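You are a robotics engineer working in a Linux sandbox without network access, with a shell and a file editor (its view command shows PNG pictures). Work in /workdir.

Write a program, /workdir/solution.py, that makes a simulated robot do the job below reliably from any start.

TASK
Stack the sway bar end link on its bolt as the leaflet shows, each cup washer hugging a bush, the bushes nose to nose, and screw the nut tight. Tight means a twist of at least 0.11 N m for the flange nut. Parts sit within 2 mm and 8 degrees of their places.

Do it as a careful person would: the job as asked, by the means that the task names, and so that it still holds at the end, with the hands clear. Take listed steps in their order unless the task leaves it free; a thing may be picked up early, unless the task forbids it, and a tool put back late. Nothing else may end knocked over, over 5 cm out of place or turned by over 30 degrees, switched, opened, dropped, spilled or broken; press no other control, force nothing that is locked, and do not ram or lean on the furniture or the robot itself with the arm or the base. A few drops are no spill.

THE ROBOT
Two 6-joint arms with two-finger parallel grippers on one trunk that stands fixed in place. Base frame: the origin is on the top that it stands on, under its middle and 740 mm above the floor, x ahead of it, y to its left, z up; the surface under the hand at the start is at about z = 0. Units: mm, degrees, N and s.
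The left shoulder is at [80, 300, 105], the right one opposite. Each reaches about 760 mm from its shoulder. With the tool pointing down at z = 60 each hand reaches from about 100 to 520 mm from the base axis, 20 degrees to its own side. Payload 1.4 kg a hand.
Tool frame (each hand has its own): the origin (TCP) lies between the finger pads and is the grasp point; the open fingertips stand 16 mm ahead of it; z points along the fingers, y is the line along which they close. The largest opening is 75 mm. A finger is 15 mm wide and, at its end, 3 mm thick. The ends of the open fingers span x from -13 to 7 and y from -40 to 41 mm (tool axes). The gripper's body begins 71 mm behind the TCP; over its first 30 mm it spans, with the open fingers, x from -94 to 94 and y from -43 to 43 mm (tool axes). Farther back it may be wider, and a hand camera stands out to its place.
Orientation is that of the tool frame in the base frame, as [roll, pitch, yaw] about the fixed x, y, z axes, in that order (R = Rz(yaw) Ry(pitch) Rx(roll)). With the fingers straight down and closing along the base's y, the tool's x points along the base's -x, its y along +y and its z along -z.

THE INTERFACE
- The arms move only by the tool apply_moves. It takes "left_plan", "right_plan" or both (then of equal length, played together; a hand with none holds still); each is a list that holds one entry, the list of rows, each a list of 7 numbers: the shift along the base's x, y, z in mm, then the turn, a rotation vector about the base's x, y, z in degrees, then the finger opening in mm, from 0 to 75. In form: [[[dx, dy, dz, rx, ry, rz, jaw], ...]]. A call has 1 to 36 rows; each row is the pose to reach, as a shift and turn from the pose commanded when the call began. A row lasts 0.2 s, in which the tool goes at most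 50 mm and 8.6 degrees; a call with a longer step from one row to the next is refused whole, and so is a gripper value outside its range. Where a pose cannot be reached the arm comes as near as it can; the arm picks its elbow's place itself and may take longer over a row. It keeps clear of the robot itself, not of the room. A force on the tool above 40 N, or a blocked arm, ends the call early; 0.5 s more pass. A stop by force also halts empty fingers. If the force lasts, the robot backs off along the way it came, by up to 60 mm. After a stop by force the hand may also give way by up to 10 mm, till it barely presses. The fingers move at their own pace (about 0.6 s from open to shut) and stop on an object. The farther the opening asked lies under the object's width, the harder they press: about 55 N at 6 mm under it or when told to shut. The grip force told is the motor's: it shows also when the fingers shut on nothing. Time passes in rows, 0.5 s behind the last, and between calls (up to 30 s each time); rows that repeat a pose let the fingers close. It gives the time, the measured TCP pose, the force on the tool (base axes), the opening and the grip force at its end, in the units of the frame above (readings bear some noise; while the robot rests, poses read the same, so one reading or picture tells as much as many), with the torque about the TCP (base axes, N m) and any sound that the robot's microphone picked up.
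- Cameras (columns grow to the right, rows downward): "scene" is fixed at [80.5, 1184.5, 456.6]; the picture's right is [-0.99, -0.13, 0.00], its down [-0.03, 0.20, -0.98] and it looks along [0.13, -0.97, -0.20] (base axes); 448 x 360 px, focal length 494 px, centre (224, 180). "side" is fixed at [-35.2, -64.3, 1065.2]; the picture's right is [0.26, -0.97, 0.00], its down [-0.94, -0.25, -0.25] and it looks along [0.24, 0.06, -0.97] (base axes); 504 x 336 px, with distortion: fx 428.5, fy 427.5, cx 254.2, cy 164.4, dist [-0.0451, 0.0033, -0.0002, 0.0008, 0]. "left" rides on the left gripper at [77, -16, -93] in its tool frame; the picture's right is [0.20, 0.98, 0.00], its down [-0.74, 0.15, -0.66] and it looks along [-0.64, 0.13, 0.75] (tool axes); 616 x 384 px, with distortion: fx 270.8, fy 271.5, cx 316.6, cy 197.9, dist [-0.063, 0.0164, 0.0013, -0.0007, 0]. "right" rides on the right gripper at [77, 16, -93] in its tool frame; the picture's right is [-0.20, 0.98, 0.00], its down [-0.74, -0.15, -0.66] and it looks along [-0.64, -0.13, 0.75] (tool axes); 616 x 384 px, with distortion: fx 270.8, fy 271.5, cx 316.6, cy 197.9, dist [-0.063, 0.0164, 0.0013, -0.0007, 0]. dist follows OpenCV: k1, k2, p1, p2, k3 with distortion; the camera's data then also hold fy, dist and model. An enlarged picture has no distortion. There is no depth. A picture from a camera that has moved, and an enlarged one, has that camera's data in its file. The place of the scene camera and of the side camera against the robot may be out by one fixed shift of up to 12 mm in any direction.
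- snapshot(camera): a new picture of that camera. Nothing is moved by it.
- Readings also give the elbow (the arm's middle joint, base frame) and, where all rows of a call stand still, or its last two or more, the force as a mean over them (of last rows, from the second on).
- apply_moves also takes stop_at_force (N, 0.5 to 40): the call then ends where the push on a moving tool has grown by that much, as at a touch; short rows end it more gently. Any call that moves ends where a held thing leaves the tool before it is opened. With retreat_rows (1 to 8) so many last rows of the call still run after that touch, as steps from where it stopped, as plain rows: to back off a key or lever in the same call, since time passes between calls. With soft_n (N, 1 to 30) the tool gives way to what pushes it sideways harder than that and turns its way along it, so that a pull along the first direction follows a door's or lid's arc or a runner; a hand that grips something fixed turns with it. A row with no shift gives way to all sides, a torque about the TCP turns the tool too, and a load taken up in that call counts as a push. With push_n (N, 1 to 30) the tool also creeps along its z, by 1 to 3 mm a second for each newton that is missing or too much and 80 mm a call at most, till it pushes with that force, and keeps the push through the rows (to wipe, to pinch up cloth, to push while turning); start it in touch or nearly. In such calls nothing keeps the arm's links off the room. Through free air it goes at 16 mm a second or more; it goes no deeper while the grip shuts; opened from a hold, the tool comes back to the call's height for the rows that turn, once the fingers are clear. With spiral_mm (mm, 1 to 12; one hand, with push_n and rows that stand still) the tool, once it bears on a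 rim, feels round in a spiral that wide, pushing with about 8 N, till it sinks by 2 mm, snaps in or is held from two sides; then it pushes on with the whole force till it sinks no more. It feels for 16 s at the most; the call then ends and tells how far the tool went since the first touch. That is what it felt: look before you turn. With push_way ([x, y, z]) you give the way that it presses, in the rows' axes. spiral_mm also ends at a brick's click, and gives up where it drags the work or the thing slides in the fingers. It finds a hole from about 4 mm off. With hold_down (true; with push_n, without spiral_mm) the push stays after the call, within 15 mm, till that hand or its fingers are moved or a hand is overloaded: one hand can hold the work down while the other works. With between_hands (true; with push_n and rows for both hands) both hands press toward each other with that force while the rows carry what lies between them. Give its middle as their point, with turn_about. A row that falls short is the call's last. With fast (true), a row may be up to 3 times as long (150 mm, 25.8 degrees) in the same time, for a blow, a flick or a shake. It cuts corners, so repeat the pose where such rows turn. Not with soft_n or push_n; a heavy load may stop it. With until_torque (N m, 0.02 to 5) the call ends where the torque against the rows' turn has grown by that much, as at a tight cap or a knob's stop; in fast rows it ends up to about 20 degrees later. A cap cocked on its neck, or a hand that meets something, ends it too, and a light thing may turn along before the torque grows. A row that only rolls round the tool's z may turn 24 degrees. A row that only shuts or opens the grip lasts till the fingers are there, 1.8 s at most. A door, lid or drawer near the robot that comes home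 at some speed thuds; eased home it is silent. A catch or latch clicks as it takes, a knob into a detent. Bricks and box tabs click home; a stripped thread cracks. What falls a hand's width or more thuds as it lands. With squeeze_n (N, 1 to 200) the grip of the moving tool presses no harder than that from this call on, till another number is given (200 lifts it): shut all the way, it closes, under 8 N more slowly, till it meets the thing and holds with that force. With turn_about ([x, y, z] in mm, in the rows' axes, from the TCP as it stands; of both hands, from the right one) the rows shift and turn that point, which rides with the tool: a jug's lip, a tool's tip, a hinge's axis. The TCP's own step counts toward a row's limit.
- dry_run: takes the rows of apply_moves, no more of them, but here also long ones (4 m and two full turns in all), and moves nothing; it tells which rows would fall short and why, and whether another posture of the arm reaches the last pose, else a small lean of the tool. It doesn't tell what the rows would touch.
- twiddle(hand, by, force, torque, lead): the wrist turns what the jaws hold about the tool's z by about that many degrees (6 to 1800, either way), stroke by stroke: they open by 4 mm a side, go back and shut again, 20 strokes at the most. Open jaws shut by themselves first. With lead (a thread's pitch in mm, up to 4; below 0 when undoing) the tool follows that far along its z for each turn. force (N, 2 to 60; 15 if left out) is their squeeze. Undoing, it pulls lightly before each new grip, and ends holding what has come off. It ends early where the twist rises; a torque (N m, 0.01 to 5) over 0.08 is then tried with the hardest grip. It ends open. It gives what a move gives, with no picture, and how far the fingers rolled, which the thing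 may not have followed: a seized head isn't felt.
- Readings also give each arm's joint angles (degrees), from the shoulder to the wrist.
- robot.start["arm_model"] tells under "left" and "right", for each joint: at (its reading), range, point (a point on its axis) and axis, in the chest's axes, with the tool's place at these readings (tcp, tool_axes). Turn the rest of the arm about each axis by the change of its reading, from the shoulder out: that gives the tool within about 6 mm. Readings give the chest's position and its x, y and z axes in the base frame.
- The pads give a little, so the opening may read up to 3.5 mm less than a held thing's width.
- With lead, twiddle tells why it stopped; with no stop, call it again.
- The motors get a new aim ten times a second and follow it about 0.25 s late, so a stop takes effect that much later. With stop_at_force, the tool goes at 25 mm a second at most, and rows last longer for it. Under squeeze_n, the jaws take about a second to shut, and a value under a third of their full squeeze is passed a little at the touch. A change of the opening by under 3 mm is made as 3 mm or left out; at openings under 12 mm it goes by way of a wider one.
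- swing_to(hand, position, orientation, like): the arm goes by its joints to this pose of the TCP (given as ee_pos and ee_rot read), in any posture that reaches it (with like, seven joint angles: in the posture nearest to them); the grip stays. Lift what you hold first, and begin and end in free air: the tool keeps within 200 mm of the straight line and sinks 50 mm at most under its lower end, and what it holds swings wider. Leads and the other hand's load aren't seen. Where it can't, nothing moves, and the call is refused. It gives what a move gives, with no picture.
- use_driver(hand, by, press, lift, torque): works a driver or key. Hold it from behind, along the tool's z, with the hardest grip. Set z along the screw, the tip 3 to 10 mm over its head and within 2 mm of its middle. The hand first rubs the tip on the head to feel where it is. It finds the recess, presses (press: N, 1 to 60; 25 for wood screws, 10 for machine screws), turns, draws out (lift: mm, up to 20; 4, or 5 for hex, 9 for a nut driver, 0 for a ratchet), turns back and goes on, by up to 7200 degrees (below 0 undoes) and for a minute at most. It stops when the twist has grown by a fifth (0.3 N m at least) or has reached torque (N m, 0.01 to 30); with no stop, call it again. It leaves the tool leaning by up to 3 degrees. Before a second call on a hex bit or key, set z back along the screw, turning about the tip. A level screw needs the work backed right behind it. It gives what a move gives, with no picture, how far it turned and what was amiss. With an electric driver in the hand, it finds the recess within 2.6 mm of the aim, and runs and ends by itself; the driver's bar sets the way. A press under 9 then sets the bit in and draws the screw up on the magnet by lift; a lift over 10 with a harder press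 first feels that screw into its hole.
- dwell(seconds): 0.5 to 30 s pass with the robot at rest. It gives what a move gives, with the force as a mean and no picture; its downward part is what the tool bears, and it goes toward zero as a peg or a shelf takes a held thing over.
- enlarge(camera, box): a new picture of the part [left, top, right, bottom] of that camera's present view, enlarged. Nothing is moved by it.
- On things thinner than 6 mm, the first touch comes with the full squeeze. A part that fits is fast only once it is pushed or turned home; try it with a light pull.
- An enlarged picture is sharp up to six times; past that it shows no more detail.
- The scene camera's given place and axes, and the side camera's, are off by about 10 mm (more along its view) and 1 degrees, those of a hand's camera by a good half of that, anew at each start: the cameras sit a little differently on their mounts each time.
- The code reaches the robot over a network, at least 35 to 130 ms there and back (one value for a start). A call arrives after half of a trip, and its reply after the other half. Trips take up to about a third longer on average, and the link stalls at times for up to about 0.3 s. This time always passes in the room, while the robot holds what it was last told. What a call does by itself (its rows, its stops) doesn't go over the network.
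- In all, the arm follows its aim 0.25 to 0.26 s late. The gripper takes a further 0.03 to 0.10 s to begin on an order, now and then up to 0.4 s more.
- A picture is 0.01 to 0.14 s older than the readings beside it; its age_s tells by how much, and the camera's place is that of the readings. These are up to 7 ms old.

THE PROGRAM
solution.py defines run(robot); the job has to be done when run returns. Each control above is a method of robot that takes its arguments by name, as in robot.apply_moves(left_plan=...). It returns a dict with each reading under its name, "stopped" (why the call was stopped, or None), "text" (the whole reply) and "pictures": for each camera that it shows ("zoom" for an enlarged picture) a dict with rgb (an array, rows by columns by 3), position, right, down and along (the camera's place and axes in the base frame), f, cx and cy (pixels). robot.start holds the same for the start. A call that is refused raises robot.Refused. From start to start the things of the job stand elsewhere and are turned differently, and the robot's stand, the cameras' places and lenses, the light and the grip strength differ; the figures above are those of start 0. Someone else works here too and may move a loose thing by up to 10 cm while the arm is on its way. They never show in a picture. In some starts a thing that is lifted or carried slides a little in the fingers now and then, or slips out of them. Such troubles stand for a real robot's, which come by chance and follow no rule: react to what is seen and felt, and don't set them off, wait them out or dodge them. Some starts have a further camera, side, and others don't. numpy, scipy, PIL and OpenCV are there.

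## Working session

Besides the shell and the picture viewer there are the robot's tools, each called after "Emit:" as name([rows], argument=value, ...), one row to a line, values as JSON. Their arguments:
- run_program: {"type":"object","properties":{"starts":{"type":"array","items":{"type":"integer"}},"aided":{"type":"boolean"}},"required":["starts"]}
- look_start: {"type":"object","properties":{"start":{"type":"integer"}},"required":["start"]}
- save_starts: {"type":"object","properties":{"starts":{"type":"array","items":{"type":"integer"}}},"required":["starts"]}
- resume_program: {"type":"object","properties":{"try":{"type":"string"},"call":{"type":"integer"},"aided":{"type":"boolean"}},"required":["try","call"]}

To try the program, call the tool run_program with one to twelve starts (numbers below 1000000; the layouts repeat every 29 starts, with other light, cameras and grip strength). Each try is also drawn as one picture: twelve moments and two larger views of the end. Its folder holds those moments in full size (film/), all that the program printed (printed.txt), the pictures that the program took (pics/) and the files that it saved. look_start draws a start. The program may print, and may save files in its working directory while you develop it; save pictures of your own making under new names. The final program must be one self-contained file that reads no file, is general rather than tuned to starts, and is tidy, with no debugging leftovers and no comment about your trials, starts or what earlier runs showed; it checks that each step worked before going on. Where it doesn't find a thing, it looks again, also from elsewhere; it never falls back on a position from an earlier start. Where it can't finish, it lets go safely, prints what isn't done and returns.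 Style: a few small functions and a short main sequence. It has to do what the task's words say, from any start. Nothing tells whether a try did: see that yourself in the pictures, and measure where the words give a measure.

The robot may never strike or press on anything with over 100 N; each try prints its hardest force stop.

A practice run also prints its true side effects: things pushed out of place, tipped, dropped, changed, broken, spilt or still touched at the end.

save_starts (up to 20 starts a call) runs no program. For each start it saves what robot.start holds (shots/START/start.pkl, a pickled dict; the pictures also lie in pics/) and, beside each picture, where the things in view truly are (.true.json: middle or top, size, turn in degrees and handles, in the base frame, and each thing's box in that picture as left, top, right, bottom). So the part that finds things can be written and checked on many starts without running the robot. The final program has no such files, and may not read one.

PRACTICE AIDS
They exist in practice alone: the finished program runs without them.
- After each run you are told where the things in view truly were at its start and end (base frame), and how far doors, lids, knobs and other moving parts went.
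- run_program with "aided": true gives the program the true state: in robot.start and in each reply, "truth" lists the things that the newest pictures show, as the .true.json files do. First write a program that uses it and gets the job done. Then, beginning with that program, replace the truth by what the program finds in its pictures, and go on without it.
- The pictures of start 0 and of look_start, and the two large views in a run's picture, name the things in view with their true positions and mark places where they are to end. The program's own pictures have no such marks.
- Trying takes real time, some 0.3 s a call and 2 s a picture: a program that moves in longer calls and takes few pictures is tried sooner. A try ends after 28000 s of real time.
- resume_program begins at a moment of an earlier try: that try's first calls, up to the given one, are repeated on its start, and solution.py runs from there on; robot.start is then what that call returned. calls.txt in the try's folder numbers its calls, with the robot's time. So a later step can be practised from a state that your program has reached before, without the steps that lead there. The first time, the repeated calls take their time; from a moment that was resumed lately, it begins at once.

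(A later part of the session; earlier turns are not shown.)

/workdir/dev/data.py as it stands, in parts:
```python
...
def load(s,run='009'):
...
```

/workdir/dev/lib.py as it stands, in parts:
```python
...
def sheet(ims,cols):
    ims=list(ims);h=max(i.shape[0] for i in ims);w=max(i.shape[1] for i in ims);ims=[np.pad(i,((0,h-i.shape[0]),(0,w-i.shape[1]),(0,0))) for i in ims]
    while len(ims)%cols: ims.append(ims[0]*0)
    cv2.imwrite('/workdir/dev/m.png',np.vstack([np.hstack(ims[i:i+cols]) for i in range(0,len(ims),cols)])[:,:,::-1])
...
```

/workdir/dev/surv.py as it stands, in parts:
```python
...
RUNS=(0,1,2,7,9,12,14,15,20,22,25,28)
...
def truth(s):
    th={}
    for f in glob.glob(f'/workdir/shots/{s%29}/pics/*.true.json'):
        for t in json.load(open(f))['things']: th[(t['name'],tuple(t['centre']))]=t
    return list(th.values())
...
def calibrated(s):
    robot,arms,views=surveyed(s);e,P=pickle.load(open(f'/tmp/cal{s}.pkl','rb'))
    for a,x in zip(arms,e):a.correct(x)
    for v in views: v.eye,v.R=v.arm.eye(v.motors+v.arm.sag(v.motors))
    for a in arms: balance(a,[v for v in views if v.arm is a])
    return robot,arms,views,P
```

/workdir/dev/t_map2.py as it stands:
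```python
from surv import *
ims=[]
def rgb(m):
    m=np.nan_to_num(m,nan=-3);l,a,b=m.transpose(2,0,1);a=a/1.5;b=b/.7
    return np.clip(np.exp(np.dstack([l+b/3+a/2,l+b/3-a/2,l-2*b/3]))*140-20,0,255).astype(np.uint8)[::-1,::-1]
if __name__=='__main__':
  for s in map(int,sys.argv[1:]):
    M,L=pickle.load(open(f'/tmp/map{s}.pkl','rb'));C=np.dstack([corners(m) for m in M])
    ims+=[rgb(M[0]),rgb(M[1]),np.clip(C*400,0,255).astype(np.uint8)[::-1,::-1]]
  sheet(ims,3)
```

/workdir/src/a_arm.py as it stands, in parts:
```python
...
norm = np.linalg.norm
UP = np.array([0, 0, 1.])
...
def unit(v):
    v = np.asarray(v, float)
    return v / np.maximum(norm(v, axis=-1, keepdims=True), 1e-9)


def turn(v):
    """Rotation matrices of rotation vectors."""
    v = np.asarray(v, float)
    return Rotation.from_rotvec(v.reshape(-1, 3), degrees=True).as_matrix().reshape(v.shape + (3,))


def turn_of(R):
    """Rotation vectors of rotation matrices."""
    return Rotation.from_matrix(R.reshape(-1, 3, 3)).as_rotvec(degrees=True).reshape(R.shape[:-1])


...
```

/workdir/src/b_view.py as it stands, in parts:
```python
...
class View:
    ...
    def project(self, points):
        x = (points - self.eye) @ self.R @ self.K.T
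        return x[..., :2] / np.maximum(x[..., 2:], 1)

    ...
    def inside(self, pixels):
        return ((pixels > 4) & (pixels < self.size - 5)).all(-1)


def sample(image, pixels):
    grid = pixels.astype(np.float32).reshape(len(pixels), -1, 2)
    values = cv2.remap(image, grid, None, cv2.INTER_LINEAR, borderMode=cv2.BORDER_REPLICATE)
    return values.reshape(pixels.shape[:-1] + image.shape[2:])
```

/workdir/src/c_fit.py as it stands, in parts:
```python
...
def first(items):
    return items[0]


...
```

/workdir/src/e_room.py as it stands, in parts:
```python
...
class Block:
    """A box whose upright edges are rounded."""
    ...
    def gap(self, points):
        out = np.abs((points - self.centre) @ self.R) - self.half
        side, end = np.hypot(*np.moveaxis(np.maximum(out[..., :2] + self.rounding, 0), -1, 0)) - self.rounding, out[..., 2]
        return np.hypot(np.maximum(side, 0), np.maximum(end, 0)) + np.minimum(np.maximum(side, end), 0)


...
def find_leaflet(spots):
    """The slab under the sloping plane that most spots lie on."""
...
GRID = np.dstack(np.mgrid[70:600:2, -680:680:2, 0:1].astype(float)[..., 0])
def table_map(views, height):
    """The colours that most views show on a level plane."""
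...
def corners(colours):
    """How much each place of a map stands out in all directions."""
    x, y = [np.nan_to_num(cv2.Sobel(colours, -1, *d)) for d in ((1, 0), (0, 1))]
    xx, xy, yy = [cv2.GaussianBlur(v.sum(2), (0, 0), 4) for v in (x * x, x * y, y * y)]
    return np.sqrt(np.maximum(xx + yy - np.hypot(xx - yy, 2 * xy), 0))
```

View /workdir/dev/m.png

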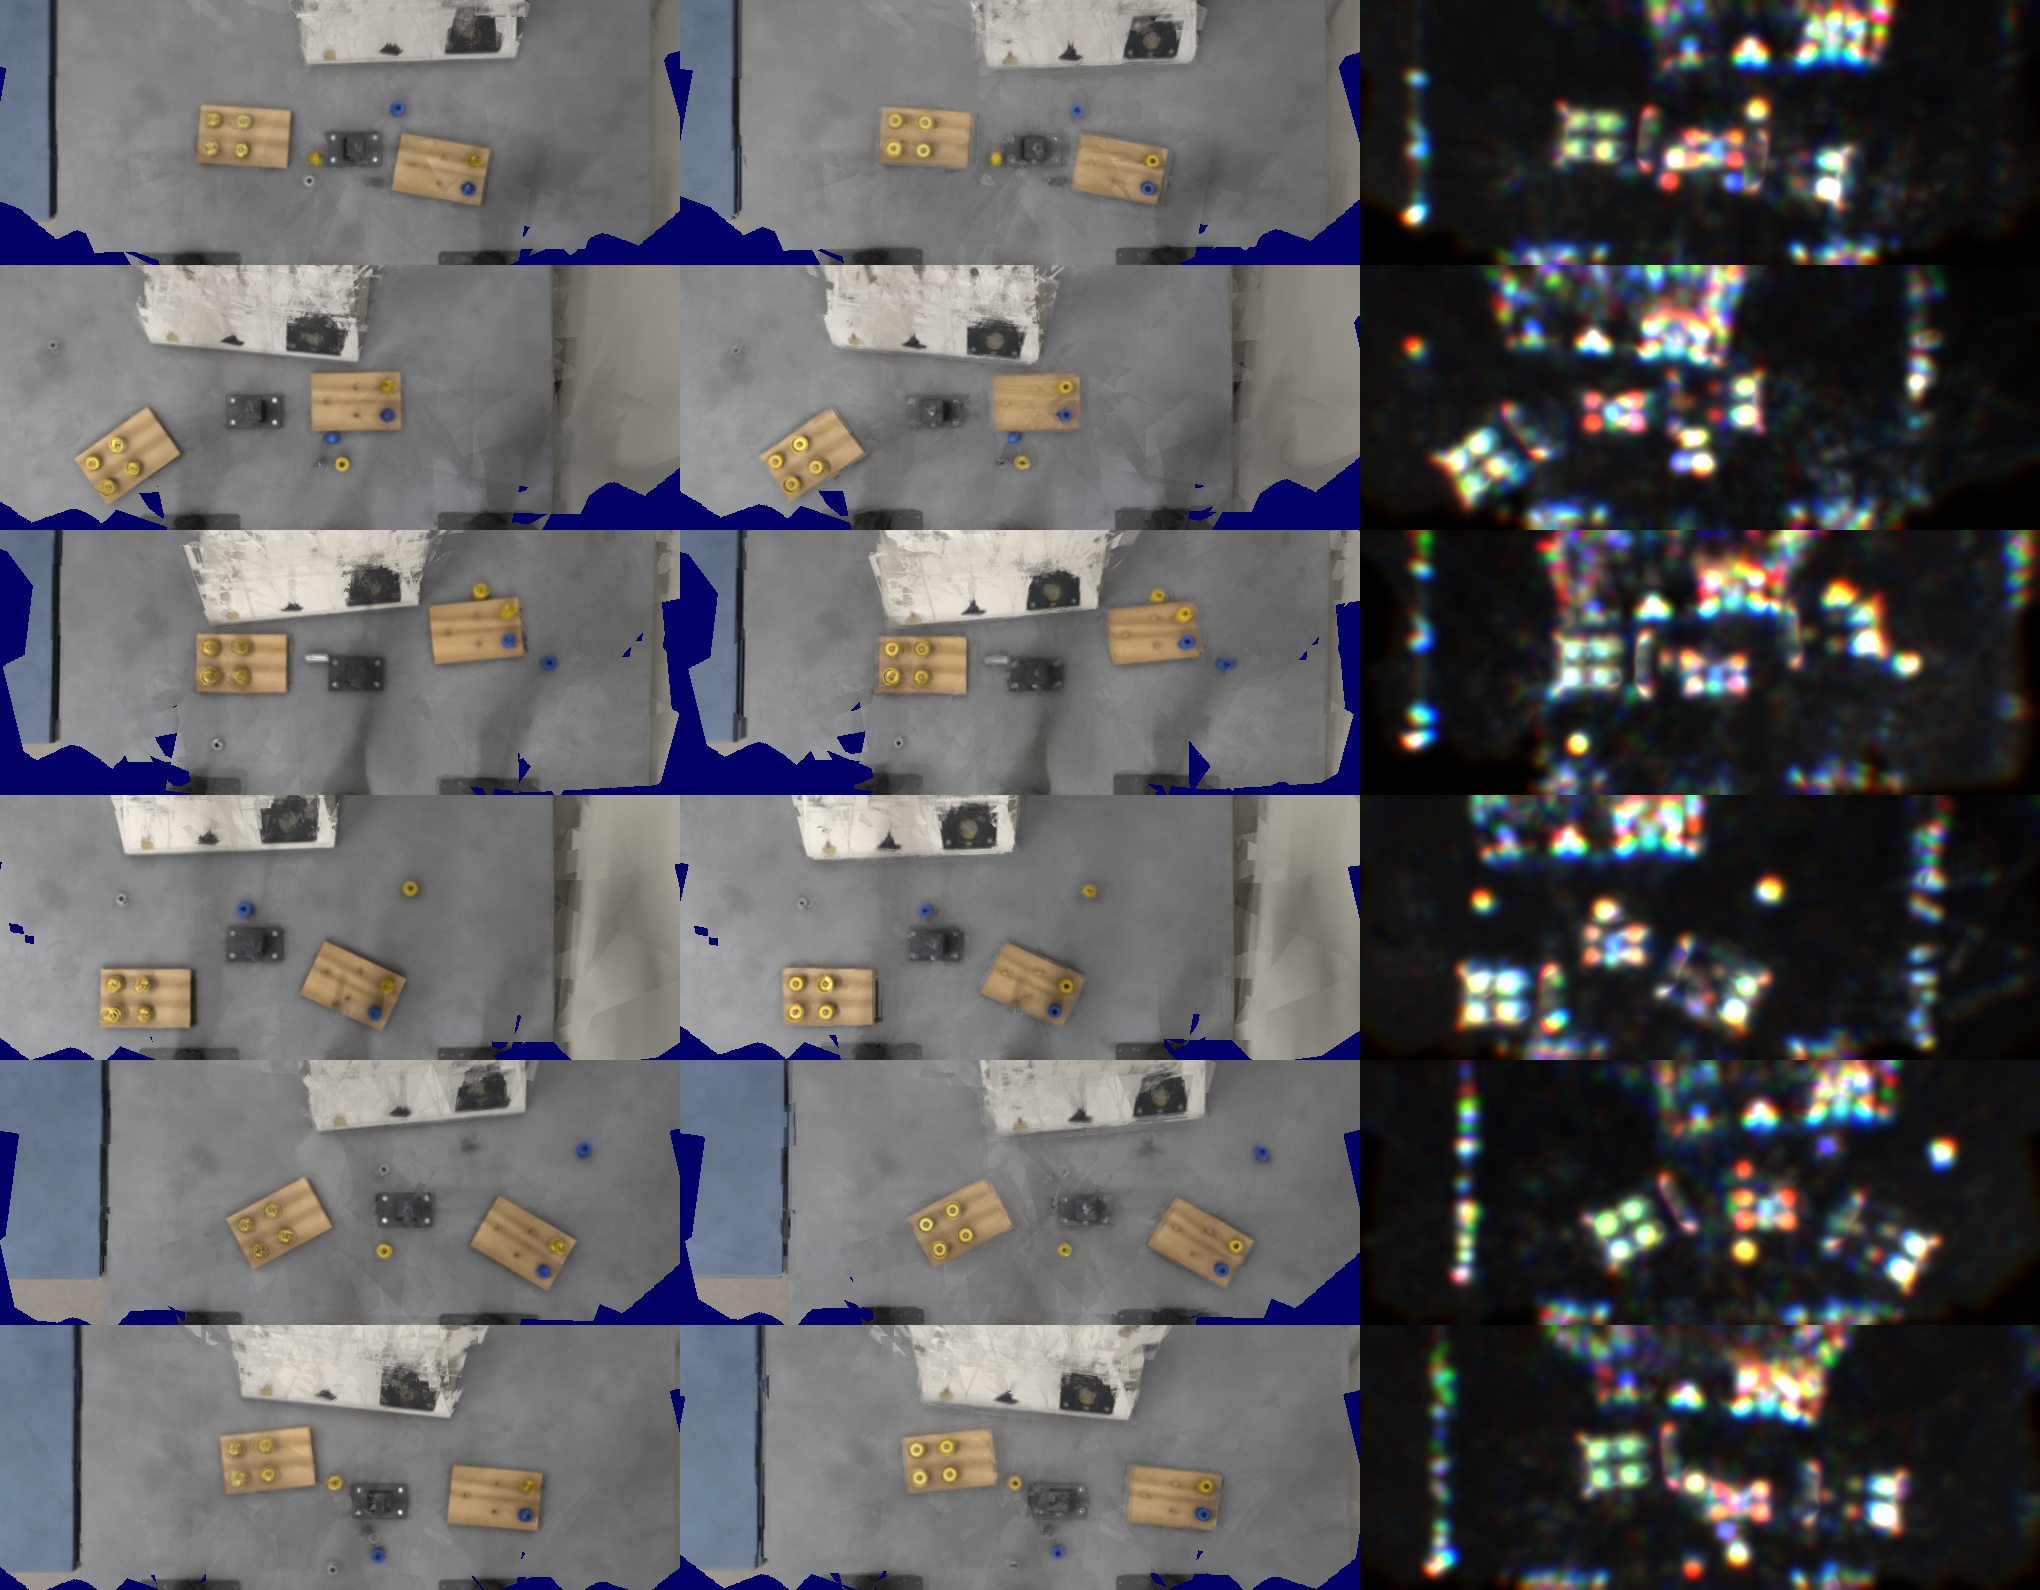

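```bash
cd /workdir; cat >> src/e_room.py <<'E'
def find_slab(likeness, size, top):
    """The rectangle of this size that a map of likeness shows best. It is then wiped off the map."""
    likeness[np.isnan(likeness)] = 0
    around, fits = np.dstack(np.mgrid[-116:117:2, -116:117:2, 0:1].astype(float)[..., 0]), []
    for R in turn(np.arange(0, 180, 2.)[:, None] * UP):
        out = (np.abs(around @ R)[..., :2] - np.array(size) / 2).max(2)
        stamp = np.clip(-out, -1, 1) * (out < 8) * np.where(out > -8, 2.5, 1)
        _, match, _, at = cv2.minMaxLoc(cv2.filter2D(likeness, -1, stamp.astype(np.float32)))
        fits.append((match, GRID[at[::-1]], R))
    match, centre, R = max(fits, key=first)
    slab = Block(centre, R, [size[0] / 2, size[1] / 2, top])
    likeness[slab.gap(GRID) < 0] = 0
    return slab if match > size[0] * size[1] / 12 else None


def likely_spots(maps, free, slabs):
    """Where the maps show something small, the likeliest first."""
    cues = np.array([corners(colours) * (1.5 if height > 40 else 1) for height, colours in maps.items()])
    cue = cues.max(0) * free
    for slab in slabs:
        inset = (slab.half - np.abs((GRID - slab.centre) @ slab.R))[..., :2]
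        cue[(np.abs(inset - (12 if slab.half[2] < 10 else 0)) < 9).all(2)] *= .3
    rows, columns = np.nonzero((cue == ndimage.maximum_filter(cue, 9)) & (cue > .07))
    spots = GRID[rows, columns] + np.minimum(list(maps), 30)[cues.argmax(0)[rows, columns], None] * UP
    return spots[np.argsort(-cue[rows, columns])]


E
cd dev; cat > t_cand.py <<'E'
from t_map2 import *
import time
ims=[]
for s in RUNS[int(sys.argv[1])::2]:
    robot,arms,views,P=calibrated(s);t=time.time();L=find_leaflet(P)
    M={h:table_map(views,h) for h in (10,25,43,55)}
    free=(((GRID-L.centre)@L.R[:,2]>22)|(np.abs((GRID-L.centre)@L.R[:,0])>260))
    for a in arms: free&=norm(GRID[...,:2]-a.chain.points[0,:2],axis=2)>85
    wood=np.clip(M[10][...,2]/.25,0,1)*free;dark=np.clip(-M[10][...,0]/.6,0,1)*free
    B=[find_slab(wood,(180,116),12) for _ in range(2)];pl=find_slab(dark,(112,70),8)
    free&=(np.abs(GRID[...,1]-pl.centre[1])<540)&(norm(GRID-pl.centre,axis=2)>22)&(GRID[...,0]>104)
    S=likely_spots(M,free,B+[pl]);T=[t for t in truth(s) if t['size'][0]<40]
    d=np.array([norm(S[:,:2]-t['centre'][:2],axis=1) for t in T])
    print(s,round(time.time()-t,1),pl.centre,turn_of(pl.R)[2],len(S),[(t['name'][0],int(k),int(x)) for t,k,x in zip(T,d.argmin(1),d.min(1))],[(b.centre[:2]-min((np.array(t['centre'][:2]) for t in truth(s) if 'board' in t['name']),key=lambda c:norm(c-b.centre[:2]))) for b in B])
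    pickle.dump((M,S,[b.__dict__ for b in [L,pl]+B]),open(f'/tmp/cand{s}.pkl','wb'))
E
python t_cand.py 0 > /tmp/o0 & python t_cand.py 1 > /tmp/o1; wait; cat /tmp/o0 /tmp/o1
```

```text
0 5.2 [300. -30.   0.] 89.99999999999999 187 [('c', 21, 2), ('b', 9, 2), ('b', 1, 7), ('c', 13, 4), ('s', 0, 2), ('c', 26, 0), ('y', 6, 4), ('y', 7, 7), ('c', 29, 4), ('f', 8, 3)] [array([-3., -1.]), array([-3., -1.])]
2 5.2 [304. -34.   0.] 91.99999999999997 220 [('c', 16, 6), ('b', 13, 1), ('b', 2, 8), ('c', 10, 3), ('s', 0, 4), ('c', 19, 5), ('y', 4, 9), ('y', 8, 13), ('c', 15, 3), ('f', 30, 18)] [array([ 0., -4.]), array([ 0., -4.])]
9 5.1 [314.  68.   0.] 89.99999999999999 177 [('c', 10, 18), ('b', 6, 3), ('b', 4, 13), ('c', 5, 14), ('s', 0, 9), ('c', 24, 14), ('y', 1, 7), ('y', 7, 9), ('c', 2, 15), ('f', 11, 10)] [array([ 9., -1.]), array([ 9., -1.])]
14 5.0 [300. 152.   0.] 89.99999999999999 167 [('c', 8, 12), ('b', 16, 5), ('b', 1, 9), ('c', 7, 12), ('s', 0, 4), ('c', 5, 17), ('y', 4, 5), ('y', 15, 5), ('c', 2, 15), ('f', 22, 7)] [array([-3.,  0.]), array([-3.,  0.])]
20 4.7 [290. -30.   0.] 87.99999999999999 193 [('c', 7, 15), ('b', 10, 16), ('b', 0, 16), ('c', 13, 7), ('s', 1, 12), ('c', 16, 13), ('y', 4, 16), ('y', 5, 16), ('c', 6, 11), ('f', 24, 14)] [array([-14.,  -2.]), array([-14.,  -2.])]
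25 4.9 [296.  20.   0.] 89.99999999999999 201 [('c', 11, 7), ('b', 7, 10), ('b', 0, 13), ('c', 4, 8), ('s', 38, 14), ('c', 8, 9), ('y', 1, 10), ('y', 2, 11), ('c', 3, 8), ('f', 5, 7)] [array([-10.,  -2.]), array([-10.,  -2.])]
1 5.3 [306. 168.   0.] 89.99999999999999 177 [('c', 13, 14), ('b', 5, 5), ('b', 2, 12), ('c', 11, 2), ('s', 0, 2), ('c', 6, 5), ('y', 1, 3), ('y', 7, 1), ('c', 8, 16), ('f', 21, 3)] [array([ 1., -1.]), array([ 1., -1.])]
7 5.0 [312. -34.   0.] 89.99999999999999 193 [('c', 3, 6), ('b', 12, 7), ('b', 2, 9), ('c', 11, 8), ('s', 38, 20), ('c', 15, 3), ('y', 7, 7), ('y', 13, 6), ('c', 8, 7), ('f', 1, 8)] [array([ 7., -6.]), array([ 7., -6.])]
12 5.3 [300. 168.   0.] 89.99999999999999 166 [('c', 12, 12), ('b', 9, 9), ('b', 1, 5), ('c', 11, 11), ('s', 0, 7), ('c', 2, 10), ('y', 10, 7), ('y', 7, 6), ('c', 3, 8), ('f', 15, 4)] [array([-4.,  0.]), array([-4.,  0.])]
15 5.0 [298.  68.   0.] 87.99999999999999 171 [('c', 9, 11), ('b', 4, 14), ('b', 1, 10), ('c', 11, 9), ('s', 0, 6), ('c', 12, 6), ('y', 3, 3), ('y', 7, 18), ('c', 8, 8), ('f', 5, 8)] [array([-9., -1.]), array([-9., -1.])]
22 4.8 [ 298. -132.    0.] 89.99999999999999 184 [('c', 8, 1), ('b', 4, 20), ('b', 1, 5), ('c', 11, 5), ('s', 5, 5), ('c', 13, 4), ('y', 10, 9), ('y', 2, 8), ('c', 6, 7), ('f', 17, 6)] [array([-4., -4.]), array([-4., -4.])]
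28 4.8 [246. -80.   0.] 89.99999999999999 185 [('c', 12, 9), ('b', 3, 10), ('b', 0, 14), ('c', 11, 12), ('s', 1, 9), ('c', 22, 8), ('y', 2, 9), ('y', 6, 11), ('c', 15, 12), ('f', 9, 9)] [array([-7.,  1.]), array([-7.,  1.])]
```

```bash
cd /workdir/dev; cat > t_hole.py <<'E'
from t_map2 import *
import time
def hole(c,sig):
    g=cv2.GaussianBlur(c,(0,0),sig);xx,xy,yy=[cv2.Sobel(g,-1,*d)*sig**2/4 for d in ((2,0),(1,1),(0,2))]
    return (xx+yy-np.hypot(xx-yy,2*xy))/2,-(xx+yy+np.hypot(xx-yy,2*xy))/2
def tmap(views,height):
    layers, points = [], GRID + height * UP
    for view in views:
        pixels = view.project(points)
        shown = view.inside(pixels) & (unit(view.eye - points)[..., 2] > .55) & (sample(view.arm.mask, pixels) == 0)
        c=sample(view.colours, pixels);l=np.ascontiguousarray(c[...,0])
        layers.append(np.where(shown[..., None], np.dstack([c,hole(l,1.7)[0]]), np.nan))
    layers = np.sort(layers, 0)
    count = np.isfinite(layers[..., :1]).sum(0, keepdims=True)
    middle = np.take_along_axis(layers, count // 2, 0) + np.take_along_axis(layers, np.maximum(count - 1, 0) // 2, 0)
    return np.where(count > 1, middle / 2, np.nan)[0]
for s in RUNS[int(sys.argv[1])::2]:
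    robot,arms,views,P=calibrated(s)
    pickle.dump({h:tmap(views,h) for h in (10,19,28,37,45,55)},open(f'/tmp/hole{s}.pkl','wb'))
E
python t_hole.py 0 & python t_hole.py 1; wait; cat > t_hole2.py <<'E'
from t_map2 import *
ims=[]
for s in map(int,sys.argv[1:]):
    M=pickle.load(open(f'/tmp/hole{s}.pkl','rb'));f=lambda C:np.clip(np.nan_to_num(C),0,255).astype(np.uint8)[::-1,::-1]
    ims+=[rgb(M[19][...,:3]),f(np.dstack([np.maximum(M[a][...,3],M[b][...,3]) for a,b in ((10,19),(28,37),(45,55))])*3000),f(np.dstack([(M[19][...,2]-.3)*600,(M[28][...,2]-.3)*600,-M[19][...,2]*600]))]
sheet(ims,3)
E
python t_hole2.py 2 9 7 12 25 28
```

```text
(no output)
```

View /workdir/dev/m.png

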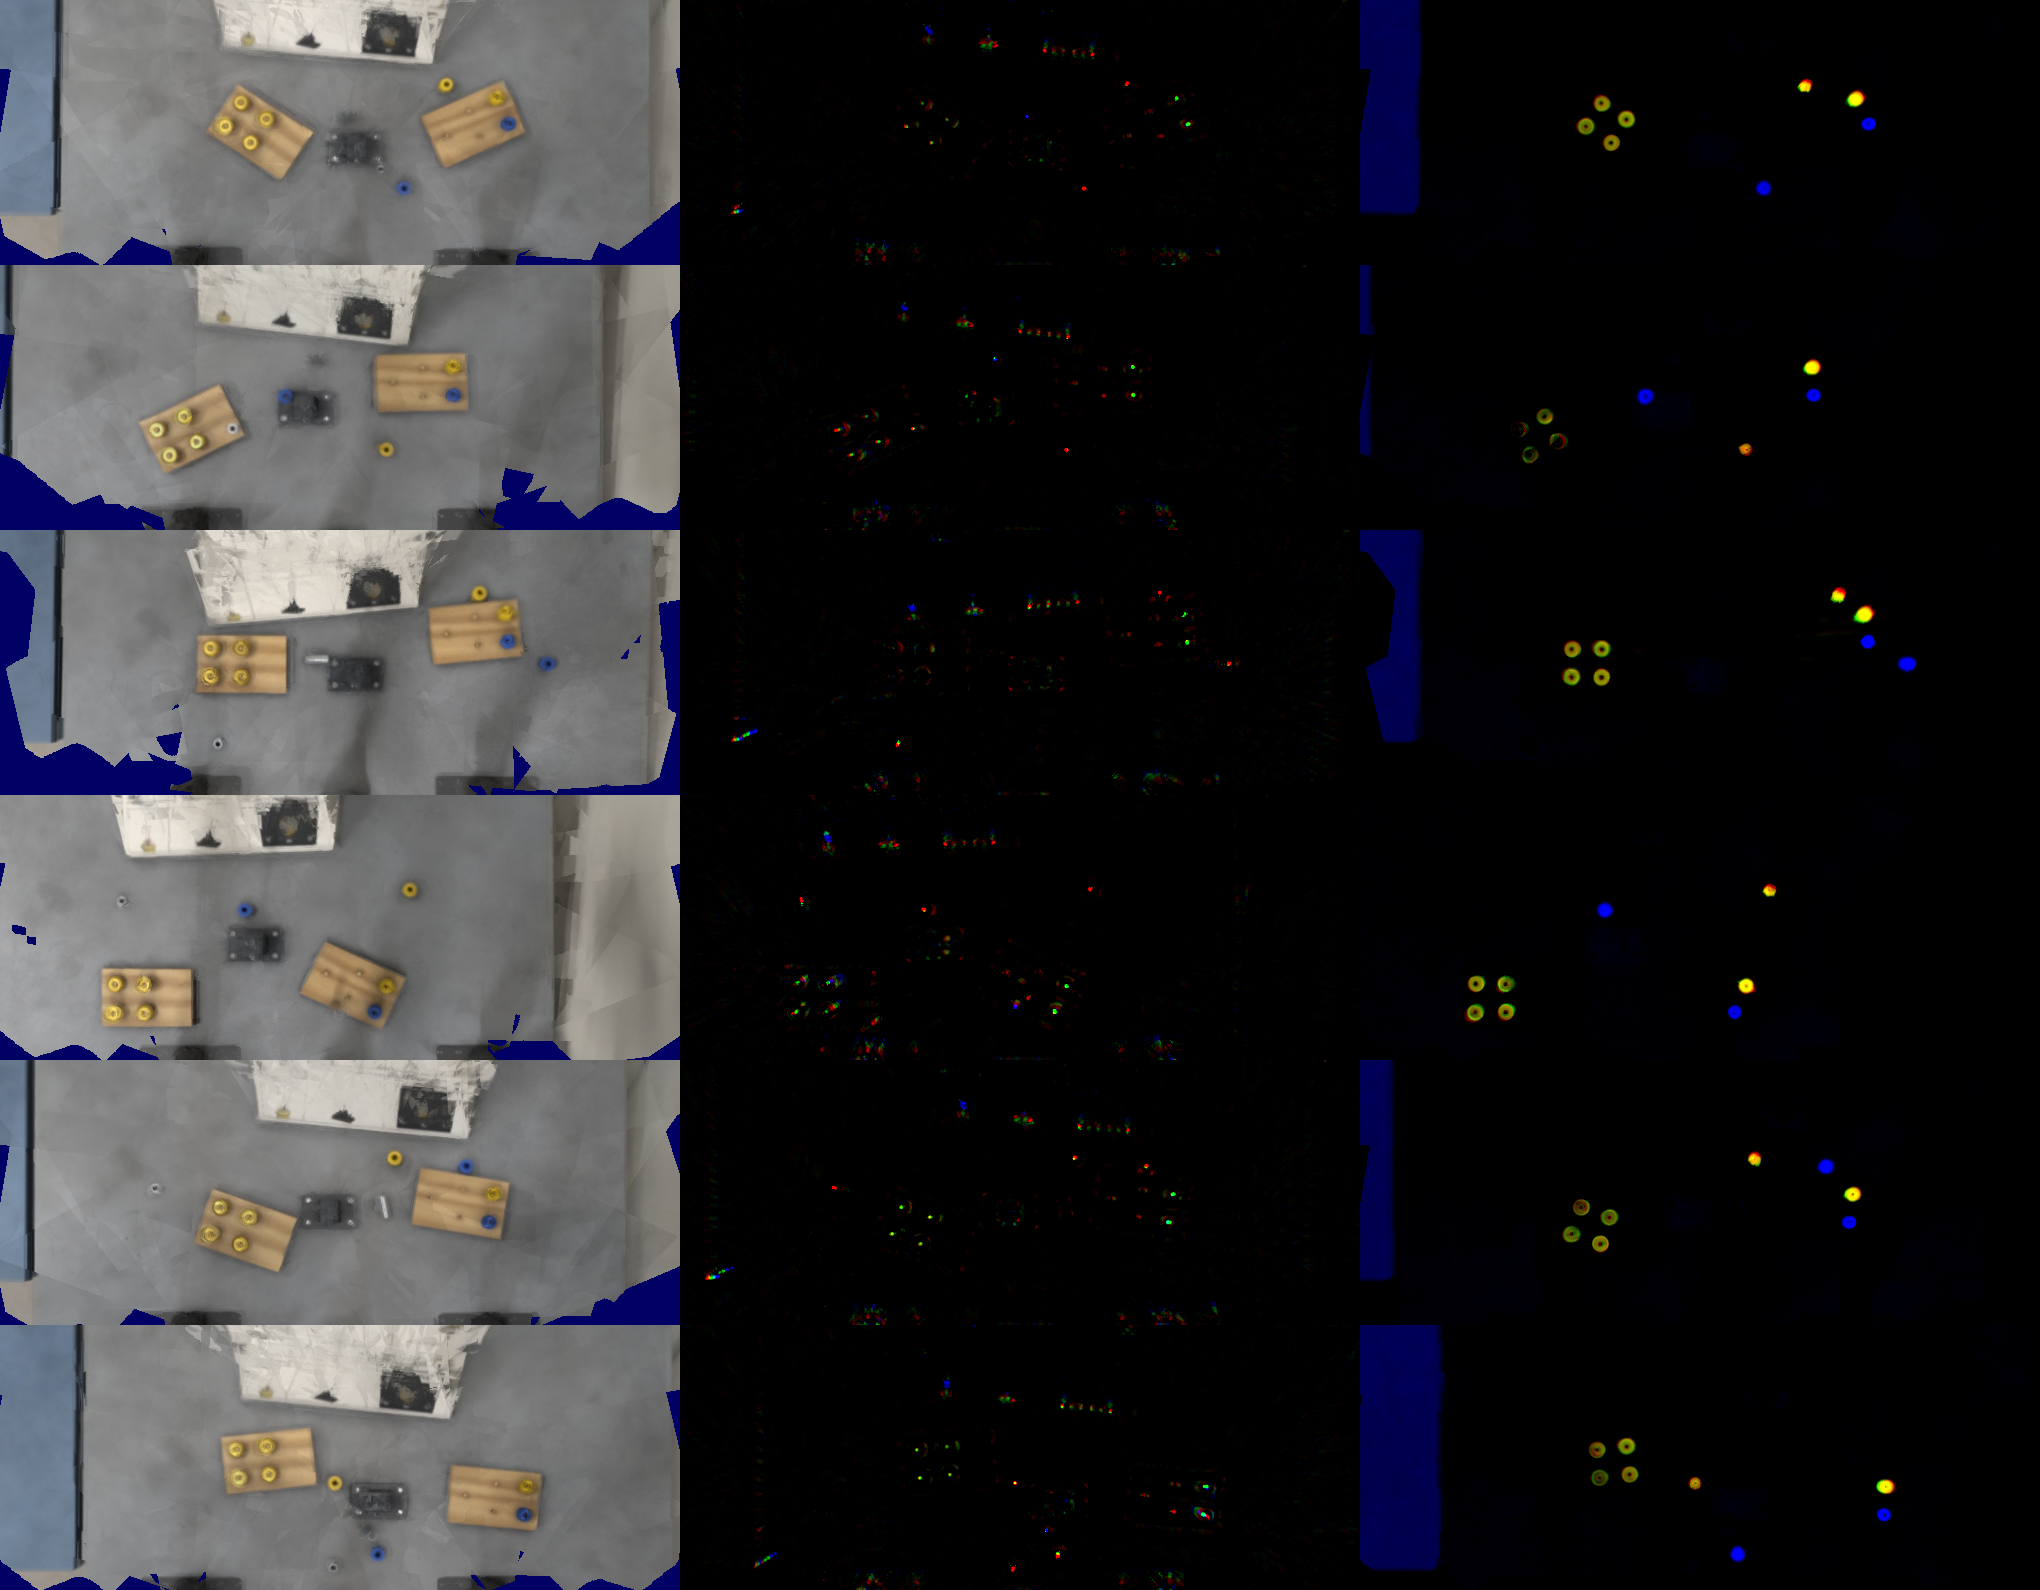

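```bash
cd /workdir/dev; cat > t_hole3.py <<'E'
from t_map2 import *
def peaks(cue,lo,size=9):
    r,c=np.nonzero((cue==ndimage.maximum_filter(cue,size))&(cue>lo));k=np.argsort(-cue[r,c]);return GRID[r[k],c[k]],cue[r[k],c[k]]
def corners(colours,sig=3):
    x, y = [np.nan_to_num(cv2.Sobel(np.ascontiguousarray(colours), -1, *d)) for d in ((1, 0), (0, 1))]
    xx, xy, yy = [cv2.GaussianBlur(v, (0, 0), sig) for v in (x * x, x * y, y * y)]
    return np.sqrt(np.maximum(xx + yy - np.hypot(xx - yy, 2 * xy), 0))
for s in RUNS:
    M=pickle.load(open(f'/tmp/hole{s}.pkl','rb'));_,_,bl=pickle.load(open(f'/tmp/cand{s}.pkl','rb'));B=[]
    for b in bl: x=Block.__new__(Block);x.__dict__=b;B.append(x)
    L,pl=B[:2];T=truth(s)
    sh=B[2].centre[:2]-min((np.array(t['centre'][:2]) for t in T if 'board' in t['name']),key=lambda c:norm(c-B[2].centre[:2]))
    free=(((GRID-L.centre)@L.R[:,2]>22)|(np.abs((GRID-L.centre)@L.R[:,0])>260))&(np.abs(GRID[...,1]-pl.centre[1])<540)&(norm(GRID-pl.centre,axis=2)>24)&(GRID[...,0]>104)
    for y in (300,-300): free&=norm(GRID[...,:2]-[60,y],axis=2)>85
    y=np.nan_to_num(M[19][...,2]);col=cv2.GaussianBlur(np.clip(np.maximum(y-.38,-y-.15),0,.12)/.12,(0,0),4.5)*free
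    S,v=peaks(col,.08);Tc=[t for t in T if t['name'][0] in 'cby' and t['size'][0]<40];d=np.array([norm(S[:,:2]-sh-t['centre'][:2],axis=1) for t in Tc])
    print(s,len(S),v[6:10],d.min(1).max().round(),end=' | ')
    for p in S[:8]: free&=norm(GRID-p,axis=2)>19
    w=free*1.
    for slab in B[1:]:
        inset = (slab.half - np.abs((GRID - slab.centre) @ slab.R))[..., :2]
        w[(np.abs(inset - (12 if slab.half[2] < 10 else 0)) < 7).all(2)] *= .4
    for name,cue in (('c10',corners(M[10][...,0])),('h45',np.nan_to_num(np.maximum(M[45][...,3],M[55][...,3]))),('both',np.maximum(corners(M[10][...,0]),5*np.nan_to_num(np.max([M[h][...,3] for h in (19,45,55)],0))))):
        S,v=peaks((cue*w).astype(np.float32),.005,11);o=[]
        for t in T:
            if t['name'][0] in 'sf':
                k=np.flatnonzero(norm(S[:,:2]-sh-t['centre'][:2],axis=1)<(22 if t['tilt']>60 else 10));o.append((t['name'][0]+str(t['tilt']),int(k[0]),round(float(v[k[0]]),2)) if len(k) else None)
        print(name,o,v[[5,10]],end=' ')
    print()
E
python t_hole3.py
```

```text
0 7 [0.15] 51.0 | c10 [None, ('f0', 0, 1.37)] [0.75 0.46] h45 [('s0', 0, 0.18), None] [0.02 0.01] both [('s0', 4, 0.91), ('f0', 0, 1.37)] [0.9  0.54] 
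1 8 [0.6 0.5] 7.0 | c10 [('s0', 10, 0.55), ('f0', 3, 0.98)] [0.93 0.55] h45 [('s0', 0, 0.26), None] [0.02 0.01] both [('s0', 2, 1.31), ('f0', 4, 0.98)] [0.96 0.56] 
2 8 [0.64 0.56] 7.0 | c10 [('s0', 26, 0.28), None] [0.68 0.4 ] h45 [('s0', 0, 0.18), None] [0.01 0.01] both [('s0', 5, 0.88), None] [0.88 0.42] 
7 8 [0.6  0.57] 9.0 | c10 [('s90', 1, 1.28), ('f0', 0, 1.89)] [0.68 0.48] h45 [None, ('f0', 11, 0.01)] [0.01 0.01] both [('s90', 1, 1.28), ('f0', 0, 1.89)] [0.68 0.48] 
9 6 [] 72.0 | c10 [('s0', 25, 0.29), None] [0.74 0.51] h45 [('s0', 0, 0.18), None] [0.02 0.01] both [('s0', 4, 0.89), ('f0', 3, 0.97)] [0.87 0.64] 
12 8 [0.53 0.46] 8.0 | c10 [None, ('f0', 0, 1.23)] [0.73 0.57] h45 [('s0', 0, 0.29), None] [0.02 0.01] both [('s0', 0, 1.45), ('f0', 1, 1.23)] [0.83 0.58] 
14 8 [0.23 0.2 ] 17.0 | c10 [None, ('f0', 4, 0.99)] [0.94 0.71] h45 [('s0', 0, 0.24), None] [0.03 0.01] both [('s0', 4, 1.22), ('f0', 5, 0.99)] [0.99 0.72] 
15 8 [0.39 0.15] 8.0 | c10 [('s0', 35, 0.25), ('f0', 0, 1.67)] [0.78 0.5 ] h45 [('s0', 0, 0.23), None] [0.02 0.01] both [('s0', 3, 1.13), ('f0', 0, 1.67)] [1.04 0.58] 
20 8 [0.6  0.49] 5.0 | c10 [('s0', 25, 0.31), ('f0', 3, 0.91)] [0.61 0.51] h45 [('s0', 0, 0.26), None] [0.02 0.01] both [('s0', 1, 1.29), ('f0', 4, 0.91)] [0.73 0.52] 
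22 8 [0.3  0.28] 8.0 | c10 [('s0', 29, 0.31), ('f0', 3, 1.07)] [0.79 0.5 ] h45 [('s0', 0, 0.19), None] [0.02 0.01] both [('s0', 5, 0.93), ('f0', 3, 1.07)] [0.93 0.53] 
25 8 [0.33 0.31] 7.0 | c10 [None, ('f0', 0, 1.43)] [0.77 0.6 ] h45 [None, None] [0.01 0.01] both [None, ('f0', 0, 1.43)] [0.77 0.6 ] 
28 7 [0.44] 56.0 | c10 [None, ('f0', 2, 1.15)] [0.9  0.59] h45 [('s0', 0, 0.27), None] [0.02 0.01] both [('s0', 1, 1.36), ('f0', 3, 1.15)] [0.94 0.62] 
```

```bash
cd /workdir/dev; cat > t_hole4.py <<'E'
from t_map2 import *
def cues(grey):
    x, y = cv2.Sobel(grey, -1, 1, 0), cv2.Sobel(grey, -1, 0, 1)
    xx, xy, yy = [cv2.GaussianBlur(v, (0, 0), 3) for v in (x * x, x * y, y * y)]
    corner=np.sqrt(np.maximum(xx + yy - np.hypot(xx - yy, 2 * xy), 0))
    g=cv2.GaussianBlur(grey,(0,0),1.7);xx,xy,yy=[cv2.Sobel(g,-1,*d) for d in ((2,0),(1,1),(0,2))]
    return corner,(xx+yy-np.hypot(xx-yy,2*xy))
def tmap(views,height):
    layers, points = [], GRID + height * UP
    for view in views:
        pixels = view.project(points)
        shown = view.inside(pixels) & (unit(view.eye - points)[..., 2] > .55) & (sample(view.arm.mask, pixels) == 0)
        c=sample(view.colours, pixels);l=np.ascontiguousarray(c[...,0])
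        layers.append(np.where(shown[..., None], np.dstack([c,*cues(l)]), np.nan))
    layers = np.sort(layers, 0)
    count = np.isfinite(layers[..., :1]).sum(0, keepdims=True)
    middle = np.take_along_axis(layers, count // 2, 0) + np.take_along_axis(layers, np.maximum(count - 1, 0) // 2, 0)
    return np.where(count > 1, middle / 2, np.nan)[0]
for s in RUNS[int(sys.argv[1])::2]:
    robot,arms,views,P=calibrated(s)
    pickle.dump({h:tmap(views,h) for h in (10,23,45,55)},open(f'/tmp/hole{s}.pkl','wb'))
E
python t_hole4.py 0 & python t_hole4.py 1; wait; cat > t_hole5.py <<'E'
from t_map2 import *
def peaks(cue,lo,size=9):
    r,c=np.nonzero((cue==ndimage.maximum_filter(cue,size))&(cue>lo));k=np.argsort(-cue[r,c]);return GRID[r[k],c[k]],cue[r[k],c[k]]
ims=[]
for s in RUNS:
    M=pickle.load(open(f'/tmp/hole{s}.pkl','rb'));_,_,bl=pickle.load(open(f'/tmp/cand{s}.pkl','rb'));B=[]
    for b in bl: x=Block.__new__(Block);x.__dict__=b;B.append(x)
    L,pl=B[:2];T=truth(s)
    sh=B[2].centre[:2]-min((np.array(t['centre'][:2]) for t in T if 'board' in t['name']),key=lambda c:norm(c-B[2].centre[:2]))
    free=(((GRID-L.centre)@L.R[:,2]>22)|(np.abs((GRID-L.centre)@L.R[:,0])>260))&(np.abs(GRID[...,1]-pl.centre[1])<540)&(norm(GRID-pl.centre,axis=2)>24)&(GRID[...,0]>104)
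    for y in (300,-300): free&=norm(GRID[...,:2]-[60,y],axis=2)>85
    m=np.nan_to_num(M[23]);y=m[...,2];gold=y-.8*m[...,1]
    col=cv2.GaussianBlur(np.clip(np.maximum(gold-.17,-y-.15),0,.1)/.1,(0,0),4.5)*free
    S,v=peaks(col,.08);Tc=[t for t in T if t['name'][0] in 'cby' and t['size'][0]<40];d=np.array([norm(S[:,:2]-sh-t['centre'][:2],axis=1) for t in Tc])
    print(s,np.median(m[B[2].gap(GRID)<-5],0)[:3],len(S),v[6:10],d.min(1).max().round(),end=' | ')
    for p in S[:8]: free&=norm(GRID-p,axis=2)>22
    w=free*1.
    for name,cue in (('c10',np.nan_to_num(M[10][...,3])),('both',np.nan_to_num(np.max([M[10][...,3],M[23][...,3],2.5*M[45][...,4],2.5*M[55][...,4]],0)))):
        S,v=peaks((cue*w).astype(np.float32),.005,11);o=[]
        for t in T:
            if t['name'][0] in 'sf':
                k=np.flatnonzero(norm(S[:,:2]-sh-t['centre'][:2],axis=1)<(25 if t['tilt']>60 else 15));o.append((t['name'][0]+str(t['tilt']),int(k[0]),round(float(v[k[0]]),2)) if len(k) else None)
        print(name,o,v[[5,10,20]],end=' ')
    print()
    f=lambda C:np.clip(np.nan_to_num(C),0,255).astype(np.uint8)[::-1,::-1]
    ims.append(f(np.dstack([cue*free*150,cue*free*150,col*255])))
sheet(ims,3)
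E
python t_hole5.py
```

```text
0 [nan nan nan] 8 [0.62 0.58] 4.0 | c10 [('s0', 5, 0.87), ('f0', 0, 1.39)] [0.87 0.52 0.36] both [('s0', 3, 1.26), ('f0', 0, 1.39)] [1.12 0.51 0.36] 
1 [nan nan nan] 8 [0.59 0.58] 5.0 | c10 [('s0', 0, 1.68), ('f0', 5, 1.17)] [1.17 0.57 0.44] both [('s0', 0, 2.07), ('f0', 5, 1.17)] [1.17 0.57 0.47] 
2 [nan nan nan] 8 [0.67 0.67] 9.0 | c10 [('s0', 7, 0.64), None] [0.73 0.46 0.33] both [('s0', 4, 1.22), None] [0.97 0.42 0.35] 
7 [nan nan nan] 8 [0.64 0.63] 12.0 | c10 [('s90', 1, 1.36), ('f0', 0, 2.58)] [0.94 0.63 0.44] both [('s90', 1, 1.36), ('f0', 0, 2.62)] [1.01 0.63 0.45] 
9 [nan nan nan] 8 [0.59 0.42] 4.0 | c10 [('s0', 5, 0.72), ('f0', 2, 1.43)] [0.72 0.46 0.4 ] both [('s0', 5, 1.24), ('f0', 2, 1.46)] [1.24 0.52 0.43] 
12 [nan nan nan] 8 [0.64 0.64] 6.0 | c10 [None, ('f0', 1, 1.21)] [1.01 0.7  0.47] both [('s0', 0, 2.01), ('f0', 3, 1.21)] [1.06 0.71 0.49] 
14 [nan nan nan] 8 [0.6 0.6] 4.0 | c10 [('s0', 9, 0.77), ('f0', 4, 1.05)] [0.94 0.75 0.51] both [('s0', 1, 1.69), ('f0', 6, 1.05)] [1.14 0.75 0.54] 
15 [nan nan nan] 8 [0.62 0.6 ] 4.0 | c10 [('s0', 24, 0.37), ('f0', 0, 1.82)] [0.85 0.56 0.43] both [('s0', 1, 1.56), ('f0', 0, 1.82)] [1.42 0.79 0.53] 
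20 [nan nan nan] 8 [0.67 0.66] 6.0 | c10 [None, ('f0', 4, 1.17)] [0.73 0.61 0.4 ] both [('s0', 1, 1.78), ('f0', 5, 1.17)] [1.17 0.62 0.41] 
22 [nan nan nan] 8 [0.66 0.63] 7.0 | c10 [('s0', 34, 0.34), ('f0', 4, 1.25)] [0.88 0.5  0.4 ] both [('s0', 3, 1.28), ('f0', 5, 1.25)] [1.25 0.53 0.44] 
25 [nan nan nan] 8 [0.64 0.62] 6.0 | c10 [('s90', 7, 0.83), ('f0', 0, 1.45)] [0.84 0.6  0.45] both [('s90', 6, 0.83), ('f0', 2, 1.45)] [1.05 0.58 0.46] 
28 [nan nan nan] 8 [0.64 0.63] 2.0 | c10 [('s0', 4, 1.3), ('f0', 5, 1.28)] [1.28 0.54 0.36] both [('s0', 0, 2.0), ('f0', 5, 1.28)] [1.28 0.55 0.37] 
numpy/_core/fromnumeric.py:3860: RuntimeWarning: Mean of empty slice.
  return _methods._mean(a, axis=axis, dtype=dtype,
numpy/_core/_methods.py:136: RuntimeWarning: invalid value encountered in divide
  ret = um.true_divide(
```

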